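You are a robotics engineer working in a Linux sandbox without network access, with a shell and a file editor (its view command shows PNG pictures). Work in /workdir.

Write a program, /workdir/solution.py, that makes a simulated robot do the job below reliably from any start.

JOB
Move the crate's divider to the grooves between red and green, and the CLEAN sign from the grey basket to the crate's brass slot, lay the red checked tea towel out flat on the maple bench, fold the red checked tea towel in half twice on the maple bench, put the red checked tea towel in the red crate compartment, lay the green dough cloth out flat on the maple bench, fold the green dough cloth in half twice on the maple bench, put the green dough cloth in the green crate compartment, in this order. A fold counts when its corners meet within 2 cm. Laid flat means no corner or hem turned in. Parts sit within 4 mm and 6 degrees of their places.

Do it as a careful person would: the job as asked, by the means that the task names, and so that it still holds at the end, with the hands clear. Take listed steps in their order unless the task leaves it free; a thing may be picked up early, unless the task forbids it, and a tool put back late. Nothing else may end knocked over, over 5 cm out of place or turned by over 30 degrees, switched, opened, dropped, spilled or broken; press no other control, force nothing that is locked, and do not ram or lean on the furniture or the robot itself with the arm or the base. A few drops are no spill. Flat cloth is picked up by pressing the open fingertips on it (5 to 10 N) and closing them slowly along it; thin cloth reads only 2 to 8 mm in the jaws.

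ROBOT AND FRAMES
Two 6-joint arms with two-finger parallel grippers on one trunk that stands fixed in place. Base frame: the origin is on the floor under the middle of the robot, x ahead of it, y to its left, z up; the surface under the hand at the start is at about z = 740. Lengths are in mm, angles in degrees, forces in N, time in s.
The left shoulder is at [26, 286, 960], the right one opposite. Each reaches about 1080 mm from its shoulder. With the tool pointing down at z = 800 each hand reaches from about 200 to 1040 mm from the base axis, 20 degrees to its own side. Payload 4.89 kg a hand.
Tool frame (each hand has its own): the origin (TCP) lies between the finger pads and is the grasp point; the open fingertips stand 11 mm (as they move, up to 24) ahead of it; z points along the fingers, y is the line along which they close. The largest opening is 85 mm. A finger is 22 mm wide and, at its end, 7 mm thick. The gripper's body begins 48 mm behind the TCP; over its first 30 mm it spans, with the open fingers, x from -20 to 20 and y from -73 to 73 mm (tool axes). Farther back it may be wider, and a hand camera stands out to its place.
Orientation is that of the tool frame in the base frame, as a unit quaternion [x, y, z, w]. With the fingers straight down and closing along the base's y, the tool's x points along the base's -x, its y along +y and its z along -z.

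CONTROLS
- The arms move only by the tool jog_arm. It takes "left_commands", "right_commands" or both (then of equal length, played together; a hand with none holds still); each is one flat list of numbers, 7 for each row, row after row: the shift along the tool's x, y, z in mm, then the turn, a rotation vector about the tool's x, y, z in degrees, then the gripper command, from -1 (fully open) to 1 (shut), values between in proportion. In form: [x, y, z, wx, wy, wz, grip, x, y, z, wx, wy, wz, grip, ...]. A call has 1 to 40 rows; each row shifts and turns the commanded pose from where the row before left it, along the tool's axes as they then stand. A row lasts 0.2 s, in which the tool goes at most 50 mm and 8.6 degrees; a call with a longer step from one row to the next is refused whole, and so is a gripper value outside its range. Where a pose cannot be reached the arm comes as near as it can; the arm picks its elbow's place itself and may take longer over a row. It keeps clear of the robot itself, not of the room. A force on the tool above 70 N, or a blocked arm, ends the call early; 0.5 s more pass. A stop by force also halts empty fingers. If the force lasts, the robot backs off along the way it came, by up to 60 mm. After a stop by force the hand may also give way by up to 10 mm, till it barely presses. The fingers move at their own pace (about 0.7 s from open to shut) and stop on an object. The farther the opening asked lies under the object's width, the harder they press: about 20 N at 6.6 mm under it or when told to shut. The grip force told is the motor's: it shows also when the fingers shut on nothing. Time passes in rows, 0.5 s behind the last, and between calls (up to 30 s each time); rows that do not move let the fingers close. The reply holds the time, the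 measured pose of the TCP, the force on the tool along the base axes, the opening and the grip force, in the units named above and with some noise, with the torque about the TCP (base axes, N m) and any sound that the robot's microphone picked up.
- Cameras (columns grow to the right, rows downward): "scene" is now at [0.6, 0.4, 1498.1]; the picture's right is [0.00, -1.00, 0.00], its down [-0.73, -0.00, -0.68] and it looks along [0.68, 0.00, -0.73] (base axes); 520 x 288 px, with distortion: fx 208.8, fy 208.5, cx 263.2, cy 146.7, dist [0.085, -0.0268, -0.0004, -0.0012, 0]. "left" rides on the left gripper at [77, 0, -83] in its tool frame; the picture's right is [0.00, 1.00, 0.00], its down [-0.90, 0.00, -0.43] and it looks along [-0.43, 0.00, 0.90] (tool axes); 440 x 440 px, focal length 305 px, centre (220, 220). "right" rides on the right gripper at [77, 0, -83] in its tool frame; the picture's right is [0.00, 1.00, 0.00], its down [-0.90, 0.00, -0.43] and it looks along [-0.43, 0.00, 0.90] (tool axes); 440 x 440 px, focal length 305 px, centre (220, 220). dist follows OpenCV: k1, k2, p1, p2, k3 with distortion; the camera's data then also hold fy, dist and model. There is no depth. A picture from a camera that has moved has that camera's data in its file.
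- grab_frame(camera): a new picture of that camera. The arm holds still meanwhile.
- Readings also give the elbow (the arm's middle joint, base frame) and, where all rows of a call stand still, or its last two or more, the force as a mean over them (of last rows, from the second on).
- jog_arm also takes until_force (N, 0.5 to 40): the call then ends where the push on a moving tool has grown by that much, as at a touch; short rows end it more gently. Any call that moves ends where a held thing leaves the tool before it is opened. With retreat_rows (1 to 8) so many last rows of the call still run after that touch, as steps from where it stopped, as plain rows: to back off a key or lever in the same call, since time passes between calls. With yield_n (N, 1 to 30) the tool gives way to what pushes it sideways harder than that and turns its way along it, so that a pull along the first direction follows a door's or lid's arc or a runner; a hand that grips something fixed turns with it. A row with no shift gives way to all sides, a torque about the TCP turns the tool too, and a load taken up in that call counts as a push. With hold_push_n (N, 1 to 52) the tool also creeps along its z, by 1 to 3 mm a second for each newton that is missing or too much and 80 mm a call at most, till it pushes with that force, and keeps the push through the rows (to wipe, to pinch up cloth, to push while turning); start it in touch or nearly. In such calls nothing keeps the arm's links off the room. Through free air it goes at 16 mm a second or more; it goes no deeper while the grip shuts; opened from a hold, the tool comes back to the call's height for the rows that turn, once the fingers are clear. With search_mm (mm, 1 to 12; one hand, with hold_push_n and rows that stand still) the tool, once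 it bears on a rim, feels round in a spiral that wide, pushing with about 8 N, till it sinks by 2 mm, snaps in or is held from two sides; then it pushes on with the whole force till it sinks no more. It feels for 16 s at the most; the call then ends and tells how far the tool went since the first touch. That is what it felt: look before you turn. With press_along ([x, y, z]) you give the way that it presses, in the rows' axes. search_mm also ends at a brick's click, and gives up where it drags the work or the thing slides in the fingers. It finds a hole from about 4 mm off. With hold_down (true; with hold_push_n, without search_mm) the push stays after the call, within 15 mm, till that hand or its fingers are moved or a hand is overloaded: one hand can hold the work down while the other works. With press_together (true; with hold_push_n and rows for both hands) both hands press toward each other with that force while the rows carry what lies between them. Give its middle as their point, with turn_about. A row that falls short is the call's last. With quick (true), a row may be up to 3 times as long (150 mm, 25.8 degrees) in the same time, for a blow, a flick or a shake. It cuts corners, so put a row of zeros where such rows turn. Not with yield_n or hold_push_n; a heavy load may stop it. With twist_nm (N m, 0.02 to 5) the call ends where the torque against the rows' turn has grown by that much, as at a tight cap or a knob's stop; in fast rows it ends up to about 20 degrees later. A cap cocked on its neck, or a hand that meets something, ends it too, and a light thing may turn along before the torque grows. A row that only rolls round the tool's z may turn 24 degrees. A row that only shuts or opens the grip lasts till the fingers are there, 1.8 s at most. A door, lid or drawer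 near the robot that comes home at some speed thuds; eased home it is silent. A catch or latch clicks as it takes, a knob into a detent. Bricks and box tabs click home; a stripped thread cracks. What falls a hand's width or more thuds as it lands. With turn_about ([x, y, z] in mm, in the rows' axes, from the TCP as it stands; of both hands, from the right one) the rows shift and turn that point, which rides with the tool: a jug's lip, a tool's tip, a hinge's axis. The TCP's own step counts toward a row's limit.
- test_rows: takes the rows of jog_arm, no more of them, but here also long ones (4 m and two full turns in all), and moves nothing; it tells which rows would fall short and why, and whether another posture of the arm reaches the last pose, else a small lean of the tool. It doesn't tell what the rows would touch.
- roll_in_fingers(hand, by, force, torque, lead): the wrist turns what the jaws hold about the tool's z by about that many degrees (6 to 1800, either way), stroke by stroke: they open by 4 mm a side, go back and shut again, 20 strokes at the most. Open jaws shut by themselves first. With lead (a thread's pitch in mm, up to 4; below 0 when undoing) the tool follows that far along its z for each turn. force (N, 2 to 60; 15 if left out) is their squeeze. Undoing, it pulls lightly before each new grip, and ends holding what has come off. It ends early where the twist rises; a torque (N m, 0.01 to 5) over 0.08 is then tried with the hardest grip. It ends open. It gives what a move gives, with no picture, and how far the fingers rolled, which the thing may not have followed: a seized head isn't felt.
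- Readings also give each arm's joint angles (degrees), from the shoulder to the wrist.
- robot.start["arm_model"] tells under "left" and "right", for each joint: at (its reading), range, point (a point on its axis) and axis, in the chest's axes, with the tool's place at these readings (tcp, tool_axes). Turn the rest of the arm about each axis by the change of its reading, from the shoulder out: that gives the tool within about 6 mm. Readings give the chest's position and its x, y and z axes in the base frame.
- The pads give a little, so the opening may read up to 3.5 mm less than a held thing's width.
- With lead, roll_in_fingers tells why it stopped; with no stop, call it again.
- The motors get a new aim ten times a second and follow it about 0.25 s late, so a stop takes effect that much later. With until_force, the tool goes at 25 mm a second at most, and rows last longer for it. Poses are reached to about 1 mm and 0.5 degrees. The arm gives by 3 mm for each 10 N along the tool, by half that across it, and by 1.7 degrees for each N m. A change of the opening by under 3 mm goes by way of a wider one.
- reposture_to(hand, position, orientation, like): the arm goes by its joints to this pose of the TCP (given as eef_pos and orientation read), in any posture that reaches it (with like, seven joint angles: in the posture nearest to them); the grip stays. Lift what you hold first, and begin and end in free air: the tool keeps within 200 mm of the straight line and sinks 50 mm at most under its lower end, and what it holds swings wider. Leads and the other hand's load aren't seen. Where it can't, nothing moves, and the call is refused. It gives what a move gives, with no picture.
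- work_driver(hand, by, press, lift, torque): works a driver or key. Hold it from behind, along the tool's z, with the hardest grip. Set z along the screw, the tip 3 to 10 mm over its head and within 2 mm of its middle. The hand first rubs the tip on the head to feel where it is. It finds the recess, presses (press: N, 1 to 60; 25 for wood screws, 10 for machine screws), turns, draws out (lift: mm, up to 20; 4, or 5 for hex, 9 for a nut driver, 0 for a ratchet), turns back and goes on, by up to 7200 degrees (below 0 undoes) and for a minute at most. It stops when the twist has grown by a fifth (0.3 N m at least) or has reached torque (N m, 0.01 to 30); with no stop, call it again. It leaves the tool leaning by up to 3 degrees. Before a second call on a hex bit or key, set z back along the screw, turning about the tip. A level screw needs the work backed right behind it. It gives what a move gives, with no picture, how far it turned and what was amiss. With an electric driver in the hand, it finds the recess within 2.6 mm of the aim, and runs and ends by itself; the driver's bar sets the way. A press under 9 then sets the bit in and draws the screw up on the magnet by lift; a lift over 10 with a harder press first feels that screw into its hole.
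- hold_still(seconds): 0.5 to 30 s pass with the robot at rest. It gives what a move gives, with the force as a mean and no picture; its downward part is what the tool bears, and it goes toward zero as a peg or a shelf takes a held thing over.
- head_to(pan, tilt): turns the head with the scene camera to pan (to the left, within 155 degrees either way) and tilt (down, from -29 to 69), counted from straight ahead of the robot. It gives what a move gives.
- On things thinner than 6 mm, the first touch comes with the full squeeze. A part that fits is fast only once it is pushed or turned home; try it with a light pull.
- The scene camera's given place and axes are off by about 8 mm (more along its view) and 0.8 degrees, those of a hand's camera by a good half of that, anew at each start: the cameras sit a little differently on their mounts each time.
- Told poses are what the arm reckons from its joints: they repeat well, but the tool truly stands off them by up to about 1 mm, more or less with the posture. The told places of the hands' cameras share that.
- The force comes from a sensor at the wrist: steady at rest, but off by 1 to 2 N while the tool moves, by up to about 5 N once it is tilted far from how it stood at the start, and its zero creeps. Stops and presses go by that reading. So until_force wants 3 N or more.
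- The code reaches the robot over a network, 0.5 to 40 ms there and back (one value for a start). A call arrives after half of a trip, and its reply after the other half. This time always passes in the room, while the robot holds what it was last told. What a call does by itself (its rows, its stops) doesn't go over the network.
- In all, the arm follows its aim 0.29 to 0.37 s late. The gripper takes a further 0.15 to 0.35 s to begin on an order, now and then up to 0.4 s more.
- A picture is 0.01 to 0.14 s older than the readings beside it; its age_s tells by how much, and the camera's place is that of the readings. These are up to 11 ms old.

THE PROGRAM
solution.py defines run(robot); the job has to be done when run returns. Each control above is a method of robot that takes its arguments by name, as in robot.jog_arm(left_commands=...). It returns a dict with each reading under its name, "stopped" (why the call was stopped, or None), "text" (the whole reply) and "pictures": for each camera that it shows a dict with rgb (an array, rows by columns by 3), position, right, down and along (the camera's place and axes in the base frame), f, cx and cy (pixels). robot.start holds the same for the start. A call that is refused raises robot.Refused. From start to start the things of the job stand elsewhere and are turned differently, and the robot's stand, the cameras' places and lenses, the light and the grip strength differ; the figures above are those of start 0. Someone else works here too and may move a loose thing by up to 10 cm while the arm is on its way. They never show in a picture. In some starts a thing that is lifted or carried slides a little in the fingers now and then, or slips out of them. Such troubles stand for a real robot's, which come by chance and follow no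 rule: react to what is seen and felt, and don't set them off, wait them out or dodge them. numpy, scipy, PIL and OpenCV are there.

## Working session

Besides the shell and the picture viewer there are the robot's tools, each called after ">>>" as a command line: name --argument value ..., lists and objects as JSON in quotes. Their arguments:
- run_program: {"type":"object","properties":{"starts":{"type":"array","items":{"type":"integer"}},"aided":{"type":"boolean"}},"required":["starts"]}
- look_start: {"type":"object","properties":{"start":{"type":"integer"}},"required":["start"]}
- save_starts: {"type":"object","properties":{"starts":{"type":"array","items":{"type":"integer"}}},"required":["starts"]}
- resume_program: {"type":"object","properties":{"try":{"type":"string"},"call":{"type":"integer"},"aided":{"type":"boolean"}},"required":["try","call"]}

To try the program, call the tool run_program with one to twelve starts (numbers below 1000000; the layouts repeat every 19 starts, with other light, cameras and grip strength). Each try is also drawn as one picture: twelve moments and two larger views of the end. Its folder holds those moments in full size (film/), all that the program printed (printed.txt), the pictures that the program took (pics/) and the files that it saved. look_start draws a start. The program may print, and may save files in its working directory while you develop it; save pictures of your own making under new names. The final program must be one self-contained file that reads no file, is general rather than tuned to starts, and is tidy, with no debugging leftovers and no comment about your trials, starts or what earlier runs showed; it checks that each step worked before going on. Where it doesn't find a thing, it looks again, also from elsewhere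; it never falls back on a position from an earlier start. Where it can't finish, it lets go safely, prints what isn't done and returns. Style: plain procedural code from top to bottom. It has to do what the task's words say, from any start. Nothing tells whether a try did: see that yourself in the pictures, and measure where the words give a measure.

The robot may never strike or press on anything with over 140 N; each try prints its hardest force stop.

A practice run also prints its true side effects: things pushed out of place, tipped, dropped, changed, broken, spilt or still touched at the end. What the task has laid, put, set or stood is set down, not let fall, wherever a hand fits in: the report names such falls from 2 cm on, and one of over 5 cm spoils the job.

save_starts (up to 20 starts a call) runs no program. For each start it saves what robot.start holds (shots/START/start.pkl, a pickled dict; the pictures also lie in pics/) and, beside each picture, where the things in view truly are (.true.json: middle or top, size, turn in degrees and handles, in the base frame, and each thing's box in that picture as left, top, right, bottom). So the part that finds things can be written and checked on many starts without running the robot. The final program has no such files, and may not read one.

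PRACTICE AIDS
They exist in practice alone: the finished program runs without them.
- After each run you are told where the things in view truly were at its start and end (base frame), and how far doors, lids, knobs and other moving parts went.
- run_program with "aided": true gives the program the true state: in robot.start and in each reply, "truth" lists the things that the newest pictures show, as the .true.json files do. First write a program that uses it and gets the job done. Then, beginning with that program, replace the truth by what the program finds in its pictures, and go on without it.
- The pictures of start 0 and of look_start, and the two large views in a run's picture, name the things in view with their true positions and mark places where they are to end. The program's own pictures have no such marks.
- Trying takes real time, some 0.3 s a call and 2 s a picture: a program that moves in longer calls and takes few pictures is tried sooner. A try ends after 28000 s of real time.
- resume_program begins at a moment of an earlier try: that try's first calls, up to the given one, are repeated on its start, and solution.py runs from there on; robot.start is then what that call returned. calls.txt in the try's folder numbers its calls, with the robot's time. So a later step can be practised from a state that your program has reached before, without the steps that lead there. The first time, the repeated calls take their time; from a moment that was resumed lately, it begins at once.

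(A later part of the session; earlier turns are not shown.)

```bash
cd /workdir && cat src/c_find.py src/d_crate.py
```

```text
# ---------------------------------------------------------------- finding the bench, the crate and the basket
# A place is (x, y, heading). The crate's lies between the middle grooves and points to the green end;
# the basket's lies in its middle and points to the sign's pocket.

FLOOR, CRATE_RIM, BASKET_RIM = 746.0, 790.0, 795.0
RED, GREEN = -1, 1
CRATE_ENDS = {RED: 200.0, GREEN: 176.0}
CRATE_SIDE = 122.0
CRATE_WALL = 7.0
BASKET_HALF = np.array([192.3, 117.5])
STRIP, END_GROOVES = 10.0, -174.0
SLOT, POCKET = 188.5, 199.2
DIVIDER_HALF, DIVIDER_TOP, SIGN_TOP = 120.5, 812.0, 816.0
GREENNESS, REDNESS, WARMTH = np.array([-1, 1, 0]), np.array([1, -2, 1]), np.array([1, 0, -1])


def hue(rgb, kind):
    """How strongly each pixel has a kind of colour, whatever its brightness."""
    return (rgb @ kind.astype(np.float32)) / (rgb.sum(axis=-1, dtype=np.float32) + 30)


def is_green(rgb):
    return (hue(rgb, GREENNESS) > 0.035) & (rgb[..., 1] > 1.08 * rgb[..., 2])


def is_red(rgb):
    return (hue(rgb, REDNESS) > 0.16) & (rgb[..., 2] > 0.4 * rgb[..., 1])


def is_wood(rgb):
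    plain = (hue(rgb, GREENNESS) < -0.02) & (hue(rgb, REDNESS) < 0.06) & (rgb[..., 0] > 50)
    return plain & (hue(rgb, WARMTH) > 0.55 * np.median(hue(rgb, WARMTH)[plain] if plain.any() else 1))


def within(points, half):
    return (np.abs(points) < half).all(axis=-1)


def search(picture, middle, reach, z, angles, layers, stencils):
    """Place at which stencils best match layers of the picture seen from above, and the share that matches."""
    table = grid(middle, reach + 270, z, 6)
    seen = [layer.astype(np.float32) for layer in layers(sample(picture, table))]
    best = (-np.inf, None)
    for angle in angles:
        shapes = [shape.astype(np.float32) for shape in
                  stencils(local(np.array([0, 0, angle]), grid((0, 0), 270, z, 6)[..., :2]))]
        score = sum(cv2.matchTemplate(layer, shape, cv2.TM_CCORR) for layer, shape in zip(seen, shapes))
        row, column = np.unravel_index(score.argmax(), score.shape)
        share = score.max() / sum(shape.clip(0).sum() for shape in shapes)
        if share > best[0]:
            best = (share, at(table[row + 45, column + 45], angle))
    return best[1], best[0]


def crate_stencils(points):
    inside = np.array([CRATE_ENDS[GREEN], CRATE_SIDE])
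    return [2.0 * (within(points, inside) & (side * points[..., 0] > 0)) - within(points, inside + 35)
            for side in (GREEN, RED)]


def basket_stencils(points):
    return [1.0 * within(points, BASKET_HALF + 22) - 2.0 * within(points, BASKET_HALF) + 0.9 * within(points, BASKET_HALF - 25)]


def crate_edges(eye):
    """Rows (u, v, z, outward u, outward v, colour) on the outlines of the painted floors, as seen from a place."""
    width = CRATE_SIDE
    rows = []
    for side, length in CRATE_ENDS.items():
        for v in np.arange(-108, 109, 6):
            if state["divider"] is None or side * state["divider"] < 50:
                rows.append((side * length, v, FLOOR if side * eye[0] < length else CRATE_RIM, side, 0, side))
            if state["divider"] == END_GROOVES or side * eye[0] > 25:
                rows.append((side * STRIP, v, FLOOR, -side, 0, side))
        for u, wall in itertools.product(np.arange(24, 150, 5), (1, -1)):
            rows.append((side * u, wall * width, FLOOR if wall * eye[1] < width else CRATE_RIM, 0, wall, side))
    return np.array([row for row in rows if row[5] == GREEN or not state["filled"]], float)


def basket_edges(eye):
    """Rows like those of the crate, on the outline of the basket's rim against the bench."""
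    length, width = BASKET_HALF
    rows = []
    for side in (1, -1):
        if side * eye[1] < width + 20:
            rows += [(u, side * width, BASKET_RIM, 0, side, 0) for u in np.arange(-160, 161, 8)]
        if side * eye[0] < length + 20:
            rows += [(side * length, v, BASKET_RIM, side, 0, 0) for v in np.arange(-88, 89, 4) if side < 0 or abs(v) > 44]
    return np.array(rows, float)


def trace(picture, place, edges, span):
    """Those edges that show within a span of where a place puts them, and their pixels."""
    steps = np.linspace(-span - 4, span + 4, 81)
    lines = world(place, edges[:, None, :2] + edges[:, None, 3:5] * steps[:, None])
    lines = np.dstack([lines, np.repeat(edges[:, 2:3], len(steps), axis=1)])
    rgb = sample(picture, lines, picture["rgb"].astype(np.float32))
    colour = edges[:, 5:]
    light = rgb.sum(axis=-1).mean(axis=1, keepdims=True) + 30
    value = np.select([colour > 0, colour < 0], [rgb @ GREENNESS / light, rgb @ REDNESS / light], -hue(rgb, WARMTH))
    pitch = steps[1] - steps[0]
    fall = -ndimage.gaussian_filter1d(value, 1.5 / pitch, order=1, mode="nearest") / pitch
    peak = fall[:, 1:-1].argmax(axis=1) + 1
    before, top, after = (fall[np.arange(len(edges)), peak + k] for k in (-1, 0, 1))
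    offset = steps[peak] + pitch * np.clip((after - before) / (4 * top - 2 * before - 2 * after + 1e-9), -1, 1)
    good = (top > 0.012) & (np.abs(offset) < span) & (rgb.max(axis=-1).min(axis=1) > 5)
    found = np.column_stack([world(place, edges[:, :2] + edges[:, 3:5] * offset[:, None]), edges[:, 2]])
    return edges[good], project(picture, found[good])


def fit(pictures, place, outline, remount=False):
    """Refine a place, and on request the mounting of the camera, so that an outline matches the pictures."""
    def misses(values, traces):
        error = values[3:] if remount else np.zeros(6)
        parts = [error / [15, 15, 15, 1.5, 1.5, 1.5] * span / 3, (values[:3] - place) / 200]
        for picture, (edges, pixels) in zip(pictures, traces):
            if len(edges):
                points = local(values[:3], on_level(remounted(picture, error), pixels, edges[:, 2:3]))
                parts.append(((points - edges[:, :2]) * edges[:, 3:5]).sum(axis=1))
        return np.concatenate(parts)

    values = np.concatenate([place, np.zeros(6 * remount)])
    for span in (24, 14, 6, 3):
        seen = [remounted(picture, values[3:]) if remount else picture for picture in pictures]
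        models = [outline(local(values[:3], picture["position"][:2])) for picture in seen]
        traces = [trace(picture, values[:3], edges, span) for picture, edges in zip(seen, models)]
        values = optimize.least_squares(misses, values, args=(traces,), loss="cauchy", f_scale=span / 5).x
    shown = sum(within(project(picture, np.column_stack([world(values[:3], edges[:, :2]), edges[:, 2]])) - 220, 215).sum()
                for picture, edges in zip(seen, models))
    share = (np.abs(misses(values, traces)[9:]) < 2.5).sum() / max(shown, 80)
    return values[:3], values[3:], share


def crate_in(picture, middle, reach):
    """Rough place of the crate in a picture, or None."""
    place, share = search(picture, middle, reach, FLOOR + 8, range(0, 360, 5),
                          lambda rgb: (is_green(rgb), is_red(rgb)), crate_stencils)
    return place if share > 0.3 else None


def basket_in(picture, middle, reach):
    """Rough place of the basket in a picture, or None."""
    place, share = search(picture, middle, reach, BASKET_RIM - 10, range(90, 270, 4),
                          lambda rgb: (is_wood(rgb),), basket_stencils)
    return place if share > 0.15 else None


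def bench_in(picture, crate):
    """x of the bench's near edge and y of its right edge, or None."""
    table = grid((750, -100), 900, BENCH, 5)
    rgb = sample(picture, table)
    usual = np.median(rgb[130:170, 170:230], axis=(0, 1))
    wood = is_wood(rgb) & (rgb[..., 0] > 0.62 * usual[0]) & (hue(rgb, WARMTH) > 0.75 * hue(usual, WARMTH))
    wood |= within(local(crate, table[..., :2]), (215, 140))
    stencil = np.full((56, 136), -2.0, np.float32)
    stencil[16:, 16:] = 1
    score = cv2.matchTemplate(wood.astype(np.float32), stencil, cv2.TM_CCORR)[:140, :150]
    row, column = np.unravel_index(score.argmax(), score.shape)
    return table[row + 16, column + 16, :2] if score.max() > 0.25 * (stencil > 0).sum() else None


def near_edge_in(picture, middle):
    """x of the bench's near edge round about a place, or None."""
    table = grid(middle, 45, BENCH, 0.5)
    light = ndimage.gaussian_filter1d(np.median(sample(picture, table)[..., 0], axis=1), 3, order=1)
    return table[light.argmax(), 0, 0] if light.max() > 3 else None


def shows_red_end(picture, crate):
    """Whether the red floor shows behind the end grooves, so that the divider cannot stand in them."""
    band = [[at(world(crate, (END_GROOVES - u, v)), FLOOR) for v in range(-90, 91, 10)] for u in (8, 14)]
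    return (hue(sample(picture, np.array(band)), REDNESS) > 0.18).mean() > 0.4


THINGS = {"crate": ("right", crate_in, crate_edges), "basket": ("left", basket_in, basket_edges)}


def overview():
    """Rough places of the bench's corner, the crate and the basket, from the head's camera."""
    for pan, aside in ((None, 400), (0, 330), (-20, 450), (20, 450)):
        travel({hand: (at((600, side * aside), 1200), tool()) for hand, side in zip(HANDS, (1, -1))}, OPEN, rest=1)
        if pan is not None:
            state["robot"].head_to(pan=pan, tilt=48)
        picture = photo("scene")
        found = {"crate": crate_in(picture, (750, -100), 500), "basket": basket_in(picture, (650, 330), 330)}
        found["bench"] = None if found["crate"] is None else bench_in(picture, found["crate"])
        if all(place is not None for place in found.values()):
            return found
    raise RuntimeError("the " + " and the ".join(name for name in found if found[name] is None) + " cannot be seen")


def survey():
    """Find the bench, the crate and the basket, and learn from them how the hands' cameras sit."""
    for extra in (0, 60, 120):
        rough = overview()
        state["divider"] = END_GROOVES
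        pictures = {name: [] for name in THINGS}
        for yaw, distance, aside in ((-70, 510, 0), (0, 340, 100), (0, 340, -100), (70, 450, 0)):
            travel({hand: viewpoint(hand, at(rough[name][:2] + (aside, 0), 765), distance + extra, yaw)
                    for name, (hand, _, _) in THINGS.items()}, rest=2)
            for name, (hand, _, _) in THINGS.items():
                state["mounts"][hand] = np.zeros(6)
                pictures[name].append(photo(hand))
        shares = []
        for name, (hand, finder, outline) in THINGS.items():
            place = finder(pictures[name][0], rough[name], 130)
            state[name], state["mounts"][hand], share = fit(
                pictures[name], rough[name] if place is None else place, outline, remount=True)
            shares.append(share)
        if min(shares) > 0.8:
            state["bench"] = rough["bench"] + (state["crate"] - rough["crate"])[:2]
            state["homes"] = {name: state[name] for name in THINGS}
            return
    raise RuntimeError("the crate and the basket cannot be measured")


def find(name):
    """Look for the crate or the basket from above and note its place. Gives the picture."""
    hand, finder, outline = THINGS[name]
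    middle = state[name]
    for yaw, distance in ((0, 440), (50, 520), (-50, 500), (0, 480)):
        picture = look(hand, at(middle, 765), distance, yaw)
        place = finder(picture, middle, 150)
        if place is not None:
            place, _, share = fit([picture], place, outline)
            if share > 0.4 and gap(place[:2], middle[:2]) < 60:
                state[name] = place
                return picture
        middle = overview()[name] if place is None else place
    raise RuntimeError(f"the {name} cannot be found")


# ---------------------------------------------------------------- making room

def lower(hand, z, push=6.0):
    """Lower a hand to a height, or until it touches something. Gives the height that it reached."""
    move({hand: [(at(pose(hand)[0], z), None, None)]}, speed=25, until_force=push)
    return pose(hand)[0][2]


def rise(hand, z=CLEAR, width=None):
    move({hand: [(at(pose(hand)[0], z), None, width)]}, speed=140)


def take(hand, position, orientation, width, clearance):
    """Come down over a thin upright plate and shut on it. Tells whether it is held."""
    travel({hand: (position + UP * clearance, orientation)}, width, rest=2)
    if lower(hand, position[2]) < position[2] + 3:
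        set_jaws({hand: 0}, rest=0)
        if 1 < opening(hand) < 11:
            return True
        set_jaws({hand: width}, rest=0)
    rise(hand)
    return False


def plan_room():
    """Choose places for the crate and the basket between which a cloth can be spread."""
    near, right = state["bench"]
    x, y = max(near + 230, 560), 380.0
    while spare("right", at((x + 45, y - 90), BASKET_RIM + TIPS), tool(90)) < 5 and y > 0:
        y -= 10
    aside = max(right + 135, min(-440, y - 750))
    y = max(y, aside + 735)
    state["aside"] = {"crate": np.array([max(near + 255, 580), aside, 180 * round(state["crate"][2] / 180)]),
                      "basket": np.array([x, y, 180])}
    state["work"] = state["cloth"] = np.array([max(near + 200, 590), (aside + y) / 2 + 6])


def slide(name, goal):
    """Slide the crate or the basket over the bench to a place, holding it by a long wall."""
    hand = THINGS[name][0]
    side, rim, spots = {"crate": (CRATE_SIDE + CRATE_WALL / 2, CRATE_RIM, (-130, -85, -38, 38, 85, 130)),
                        "basket": (BASKET_HALF[1] - 2, BASKET_RIM, (0, 60, 120))}[name]
    for attempt in range(6):
        change = at(goal[:2] - state[name][:2], wrap(goal[2] - state[name][2]))
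        if np.linalg.norm(change[:2]) < 15 + 5 * attempt and abs(change[2]) < 6 + 3 * attempt:
            return
        change[2] += np.clip(change[2], -5, 5) * min(attempt, 1)
        count = int(max(np.linalg.norm(change[:2]) / 22, abs(change[2]) / 6)) + 1
        places = [state[name] + change * part for part in np.linspace(0, 1, count + 1)]
        plans = []
        for u, v, flip in itertools.product(spots, (side, -side), (0, 180)):
            path = [(at(world(place, (u, v)), rim + 6), tool(place[2] + flip), None) for place in places]
            ease = min(spare(hand, position + UP * 80, orientation) for position, orientation, _ in path)
            plans.append((min(ease, 30) * 10 - abs(u) - abs(wrap(places[0][2] + flip)) / 4 - abs(path[0][0][1]) / 9, path))
        path = max(plans, key=lambda plan: plan[0])[1]
        if take(hand, *path[0][:2], 26, 24):
            move({hand: path[1:]}, speed=130)
            set_jaws({hand: 26}, rest=0)
            state[name] = np.array(goal, float)
        find(name)
    raise RuntimeError(f"the {name} cannot be moved")
```

```bash
cd /workdir && cat src/d_fallen.py src/d_plates.py
```

```text
# ---------------------------------------------------------------- recovering a plate that has slipped
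# The place of a standing plate points the way it faces, that of a lying one to its top.

def paleness(picture, table):
    rgb = sample(picture, table)
    return np.uint8(np.clip(2.0 * rgb[..., 2] - 0.8 * rgb.max(axis=-1), 0, 255))


def lettering(picture, table):
    red = sample(picture, table)[..., 0]
    return 1 - (red + 20.0) / (cv2.morphologyEx(red, cv2.MORPH_CLOSE, np.ones((21, 21))) + 20.0)


def brownness(picture, table):
    red = hue(cv2.GaussianBlur(sample(picture, table), (0, 0), 1.5), REDNESS)
    free = ~behind(picture, table, "basket") & (table[..., :2] > state["bench"] + 10).all(axis=-1)
    return np.uint8(np.interp(red, (-0.02, 0.06, 0.11, 0.2), (0, 240, 240, 0)) * free)


SIGN = {"half": np.array([35.0, 30.0]), "body": 70, "fill": 1.0, "edges": 60,
        "shade": paleness, "mark": lettering, "marked": (15, 0)}
DIVIDER = {"half": np.array([33.0, 118.0]), "body": 45, "fill": 0.78, "edges": 68,
           "shade": brownness, "mark": brownness, "marked": (-23, 75)}
FINE = 0.75


def patches(image, table, least, most):
    """Middle, heading across, sides and area of each bright patch of an image, at any level, with an area in a range."""
    for level in range(20, 240, 4):
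        for cells in cv2.findContours(np.uint8(image > level), cv2.RETR_LIST, cv2.CHAIN_APPROX_SIMPLE)[0]:
            if least < cv2.contourArea(cells) * FINE ** 2 < most and 30 < cells.min() and cells.max() < len(image) - 30:
                outline = table[cells[:, 0, 1], cells[:, 0, 0], :2].astype(np.float32)
                middle, sides, angle = cv2.minAreaRect(outline)
                if np.median(image[cv2.fillPoly(np.zeros_like(image), [cells], 1) > 0]) > level + 8:
                    yield at(middle, angle + 90 * (sides[0] > sides[1])), np.sort(sides), area(outline)


def lying_in(picture, plate, middle):
    """Place at which a plate lies flat, or None. The lettering, or the divider's wide foot, tells the way round."""
    def marking(place):
        band = world(place, np.add(plate["marked"], list(itertools.product(range(-4, 5), range(-19, 20)))))
        return mark[tuple(np.int32((band - table[0, 0, :2]) / FINE).T)].mean()

    table, size = grid(middle, 270, FLOOR, FINE), np.sort(2 * plate["half"])
    shade, mark = plate["shade"](picture, table), plate["mark"](picture, table)
    face = cv2.morphologyEx(cv2.medianBlur(shade, 5), cv2.MORPH_OPEN, np.ones((5, 5)))
    options = [(0.3, None)]
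    for place, sides, extent in patches(face, table, *size.prod() * plate["fill"] * np.array([0.66, 1.3])):
        blank, marked = sorted((place + (0, 0, spin + 90 * (plate is SIGN)) for spin in (0, 180)), key=marking)
        if marking(marked) > 0.01 + 1.3 * marking(blank):
            options.append((abs(extent / sides.prod() - plate["fill"]) + np.abs(sides / size - 1).sum() / 3, marked))
    return min(options, key=lambda option: option[0])[1]


def standing_in(picture, plate, middle):
    """Place at which a plate stands outside the middle grooves, showing there at each of its heights, or None."""
    tables = [grid(middle, 270, BENCH + part * plate["body"], FINE) for part in (0.96, 0.6, 0.35)]
    shades = [cv2.medianBlur(plate["shade"](picture, table), 3) for table in tables]
    options, length = [(0.4, None)], 2 * plate["half"][1]
    for place, sides, extent in patches(np.min(shades, axis=0), tables[0], 2 * length, 20 * length):
        top = shades[0][tuple(np.int32((place[:2] - tables[0][0, 0, :2]) / FINE))]
        if (top > 1.2 * np.percentile(shades[0], 80) and (place[:2] > state["bench"]).all()
                and not within(local(state["crate"], place[:2]), (STRIP, CRATE_SIDE))):
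            options.append((plate["fill"] - extent / sides.prod() + 2 * abs(sides[1] / length - 1), place))
    return min(options, key=lambda option: option[0])[1]


def find_plate(plate, middles):
    """Look round about some places for a plate, and again from close by. Gives its place and whether it stands."""
    for middle in middles:
        picture = look("right", at(middle, BENCH), 430)
        for finder in (lying_in, standing_in):
            rough = finder(picture, plate, middle)
            if rough is not None:
                place = finder(look("right", at(world(rough, (30, 0)), BENCH), 250 + plate["half"][1], 20), plate, rough)
                if place is not None and gap(place[:2], rough[:2]) < 20:
                    return place, finder is standing_in
    return None, False


def ground_at(point):
    """Height of what a thing may rest on at a point."""
    if within(local(state["basket"], point[:2]), BASKET_HALF):
        return FLOOR + 25
    return FLOOR if within(local(state["crate"], point[:2]) + (12, 0), (188, CRATE_SIDE)) else BENCH


def room_at(point):
    """Distance of a point from the nearest wall of the basket or of a compartment."""
    crate = np.abs(np.abs(local(state["crate"], point)) - (92, 0)) - (92, CRATE_SIDE)
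    return min(abs(crate.max()), abs((np.abs(local(state["basket"], point)) - BASKET_HALF).max()))


def free_spot():
    """A place on the bare bench beside the crate, pointing away from the right arm."""
    spot = np.array([max(state["bench"][0] + 120, 520), state["crate"][1] + 275])
    return at(spot, bearing("right", spot))


def upright(xy, z, yaws):
    """Of some headings for the right hand's camera, that with which the arm stands best at a place."""
    return max(yaws, key=lambda yaw: spare("right", at(xy, z), tool(yaw)) - abs(wrap(yaw)) / 100)


def draw_clear(place):
    """Slide a lying plate away from the walls under the fingertips."""
    path = [place[:2]]
    for _ in range(6):
        path.append(max((path[-1] + 10 * way(angle) for angle in range(0, 360, 15)), key=room_at))
    settle_on({"right": (path[0], tool(upright(place, FLOOR, heading(path[3] - path[0]) + np.array([0, 180]))))}, 0, CRATE_RIM)
    press("right", 5)
    move({"right": [(at(point, pose("right")[0][2]), None, None) for point in path]}, speed=30, hold_push_n=5)


def take_by_edges(point, facing, width):
    """Shut the fingers on two edges of a lying plate that are so far apart. Tells whether it is held."""
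    settle_on({"right": (point, facing)}, width + 16, ground_at(point) + 5)
    press("right", 7)
    gather(["right"], width - 14, 7, 3)
    return abs(opening("right") - width) < 8


def shift_plate(plate, place, goal):
    """Carry a lying plate to a place on the bench."""
    spin, width = np.clip(wrap(goal[2] - place[2]), -150, 150), 2 * plate["half"].min()
    yaw = max(place[2] + 90 * (plate is DIVIDER) + np.array([0, 180]), key=lambda yaw: min(
        spare("right", at(place, FLOOR), tool(yaw)), spare("right", at(goal, FLOOR), tool(yaw + spin))))
    if take_by_edges(place[:2], tool(yaw), width):
        rise("right", BASKET_RIM + 45)
        travel({"right": (at(goal, BENCH + 40), tool(yaw + spin))}, height=BASKET_RIM + 45)
        lower("right", BENCH + tips_ahead(width), 4)
    set_jaws({"right": width + 16}, rest=0)


def raise_plate(plate, place):
    """Take a lying plate near its top and turn it up onto its bottom edge. Tells whether it was held until it stood."""
    half, width = plate["half"][0], plate["edges"]
    if take_by_edges(world(place, (half - 11, 0)), tool(place[2], -50), width):
        (position, facing), quarter = pose("right"), leaning(90, place[2])
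        position = at(place, BENCH) + quarter @ (position - at(world(place, (-half, 0)), BENCH + 2.5))
        travel({"right": (position + UP * 6, quarter @ facing)}, height=BENCH + 115, rest=1)
        move({"right": [(position - UP * 6, None, None)]}, speed=5, until_force=4)
    held = abs(opening("right") - width) < 8
    set_jaws({"right": width + 16}, 4, 0)
    return held


def recover(plate, middles):
    """Look for a plate and stand it on the bench if it lies flat. Gives the place where it stands, or None."""
    goal, likely = free_spot(), []
    for _ in range(7):
        place, stands = find_plate(plate, likely + middles)
        if place is None or stands:
            return place
        likely = [place, goal]
        if room_at(place[:2]) < 65 and (plate is SIGN or abs(local(state["crate"], place[:2])[0]) > 90):
            draw_clear(place)
        elif gap(place[:2], goal[:2]) > 40 or abs(wrap(place[2] - goal[2])) > 35:
            shift_plate(plate, place, goal)
            likely.reverse()
        elif raise_plate(plate, place):
            return place
    return None


# ---------------------------------------------------------------- moving the divider

def hover(u, flip, z):
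    """Hold the right hand over the crate and find the crate from there."""
    for _ in range(3):
        crate = state["crate"]
        travel({"right": (at(world(crate, (u, 0)), z), tool(crate[2] + flip))}, rest=3)
        place, _, share = fit([photo("right")], crate, crate_edges)
        if share > 0.25:
            state["crate"] = place
            return
        travel({"right": viewpoint("right", at(crate, 765), 520)}, rest=2)
        picture = photo("right")
        place = crate_in(picture, crate, 150)
        if place is not None:
            state["crate"] = fit([picture], place, crate_edges)[0]
    raise RuntimeError("the crate cannot be found")


def is_seated(top):
    """Let go of an upright plate and press on it lightly. Tells whether its top is where it should be."""
    set_jaws({"right": 22}, rest=0)
    rise("right", top + TIPS + 40)
    set_jaws({"right": 0}, rest=0)
    z = lower("right", top + TIPS - 6, 5) - TIPS
    rise("right")
    return abs(z - top) < 3


def ease_divider_in(flip, grip):
    """Work the held divider into the grooves, first one lower corner and then the other. Tells whether it went down."""
    crate = state["crate"]

    def held(u, v, z, tilt, yaw):
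        twist = turn(UP * yaw) @ turn(at(way(crate[2]) * -tilt, 0))
        corner = at(world(crate, (u, DIVIDER_HALF + v)), CRATE_RIM + z)
        return corner + twist @ at(way(crate[2] - 90) * DIVIDER_HALF, grip - FLOOR), twist @ tool(crate[2] + flip), None

    sway = [1, -1] * 3 + [0]
    first = [held(5 * side, -2.5, z, 4.5, 0) for side, z in zip(sway, np.linspace(-2, -10, 7))]
    shove = [held(u, v, -11, 4.5, 0) for u, v in ((2, 1), (-2, 4), (0, 6.5), (0, 5.5))]
    second = [held(0, 5.5, -11, tilt, yaw * side)
              for side, tilt, yaw in zip(sway, np.linspace(2.2, -0.8, 7), np.linspace(1.3, 3, 7))] + [held(0, 5.5, -15, 0, 0)]
    move({"right": [held(0, -2.5, 12, 4.5, 0)]}, speed=100)
    stopped = move({"right": first + shove + second}, speed=20, until_force=10)
    return not stopped and lower("right", grip - 3, 12) < grip + 8


def regrip_divider(flip, grip):
    """Stand the held divider aslant in the crate, turn it loosely until the walls centre it, and take it anew."""
    yaw = state["crate"][2] + flip
    travel({"right": (at(world(state["crate"], (-90, 0)), grip + 35), tool(yaw + 25))}, height=grip + 90)
    if opening("right") > 2:
        lower("right", grip - 6, 10)
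        set_jaws({"right": 9.5}, rest=0)
        lower("right", grip)
        move({"right": [(None, tool(yaw + slant), None) for slant in (20, 15, 10, 5, 0, -5, 2, 0)]})
        set_jaws({"right": 0}, rest=0)


def grooves(u):
    return at(world(state["crate"], (u, 0)), state["crate"][2])


def move_divider():
    slide("crate", state["aside"]["crate"])
    grip = DIVIDER_TOP - 12
    for _ in range(6):
        in_end_grooves = not shows_red_end(find("crate"), state["crate"])
        state["divider"] = END_GROOVES if in_end_grooves else None
        place = grooves(END_GROOVES) if in_end_grooves else recover(DIVIDER, [grooves(-60), grooves(60), free_spot()])
        place = grooves(0) if place is None else place
        flip = upright(state["crate"], grip, state["crate"][2] + np.array([90, -90])) - state["crate"][2]
        yaw = min(place[2] + np.array([90, -90]), key=lambda yaw: abs(wrap(yaw - state["crate"][2] - flip)))
        if take("right", at(place, grip + ground_at(place) - FLOOR), tool(yaw), 22, 42):
            move({"right": [(at(pose("right")[0], grip + 55), None, None)]}, speed=60)
            state["divider"] = None
            for attempt in range(4):
                if attempt or not in_end_grooves:
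                    regrip_divider(flip, grip)
                hover(0, flip, grip + 125)
                if opening("right") < 2 or ease_divider_in(flip, grip):
                    break
            if is_seated(DIVIDER_TOP):
                state["divider"] = 0
                return
    raise RuntimeError("the divider does not go into the grooves")


# ---------------------------------------------------------------- moving the sign

SIGN_GRIP = SIGN_TOP + 6


def sign_top_in(picture, place, top):
    """Middle of the sign's top edge near a place, or None."""
    table = np.array([[at(world(place, (u, v)), top) for v in np.arange(-45, 45.1, 0.25)] for u in np.arange(-8, 8.1, 0.25)])
    pale = sample(picture, table).min(axis=-1).astype(np.float32)
    stencil = np.pad(np.ones((17, 241), np.float32), ((10, 10), (24, 24)))
    score = cv2.matchTemplate(pale, stencil, cv2.TM_CCOEFF_NORMED)
    row, column = np.unravel_index(score.argmax(), score.shape)
    return table[row + 18, column + 144, :2] if score.max() > 0.5 else None


def take_sign(place, ground):
    """Look at the standing sign from above and take it. Tells whether it is held."""
    facing, grip = tool(place[2] - 90), SIGN_GRIP + ground - FLOOR
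    travel({"left": (at((640, 450), 1280), tool()), "right": (at(world(place, (0, -25)), grip + 85), facing)}, OPEN, rest=2)
    spot = sign_top_in(photo("right"), place, SIGN_TOP + ground - FLOOR)
    return spot is not None and take("right", at(spot, grip), facing, 24, 25)


def retake_sign():
    """Take the sign from wherever it has got to. Tells whether it is held."""
    place = recover(SIGN, [free_spot(), grooves(SLOT - 40), pocket() + (30, -70, 0), free_spot() + (250, 0, 0),
                           grooves(-100), state["basket"]])
    if place is not None:
        place[2] = upright(place, SIGN_GRIP, place[2] + np.array([90, -90])) + 90
        if take_sign(place, ground_at(place)):
            return True
    find("crate")
    find("basket")
    travel({"left": parked("left")})
    return take_sign(pocket(), FLOOR) or take_sign(grooves(SLOT), FLOOR)


def pocket():
    return at(world(state["basket"], (POCKET, 0)), state["basket"][2])


def carry_sign():
    """Lift the sign and carry it to the slot, keeping over the bare bench. Tells whether it got there."""
    move({"right": [(pose("right")[0] + UP * 55, None, None)]}, speed=60)
    basket, crate = state["basket"], state["crate"]
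    route = [(world(basket, (POCKET + 5, 190)), basket[2]), (world(crate, (SLOT + 10, 0)) + (0, 200), crate[2])]
    for point, yaw in route[int(pose("right")[0][1] < basket[1] - 100):]:
        travel({"right": (at(point, CLEAR), tool(yaw - 90))})
        if opening("right") < 1:
            return False
    hover(SLOT, -90, SIGN_GRIP + 120)
    return True


def feel_sign_in():
    """Set the held sign down into the brass slot, trying places round about where it meets the rim."""
    crate = state["crate"]
    offsets = sorted(itertools.product((0, 1.4, -1.4, 2.8), (0, 2, -2, 4, -4)), key=lambda o: np.hypot(1.8 * o[0], o[1]))
    for offset in offsets[:13]:
        move({"right": [(at(pose("right")[0], SIGN_GRIP + 56), None, None),
                        (at(world(crate, np.add((SLOT, 0), offset)), SIGN_GRIP + 56), tool(crate[2] - 90), None)]}, 100, rest=1)
        if opening("right") < 1:
            break
        if lower("right", SIGN_GRIP - 2, 7) < SIGN_GRIP + 22:
            return True
    return False


def stand_sign():
    """Stand the held sign squarely on the bench, so that it can be taken anew."""
    place = free_spot()
    travel({"right": (at(place, SIGN_GRIP + 20), tool(place[2] - 90))}, height=SIGN_GRIP + 80)
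    lower("right", SIGN_GRIP - 10, 8)
    for width in (7.5, 24):
        set_jaws({"right": width}, rest=0)


def move_sign():
    goal = state["aside"]["basket"].copy()
    goal[0] = max(goal[0], state["bench"][0] + 270)
    while spare("right", at(world(goal, (POCKET, -40)), SIGN_GRIP + 110), tool(90)) < 10 and goal[1] > 0:
        goal[1] -= 20
    slide("basket", goal)
    for attempt in range(6):
        if (retake_sign() if attempt else take_sign(pocket(), FLOOR)) and carry_sign():
            if not feel_sign_in() and opening("right") > 1:
                stand_sign()
            elif is_seated(SIGN_TOP):
                return
    raise RuntimeError("the sign does not go into the slot")
```

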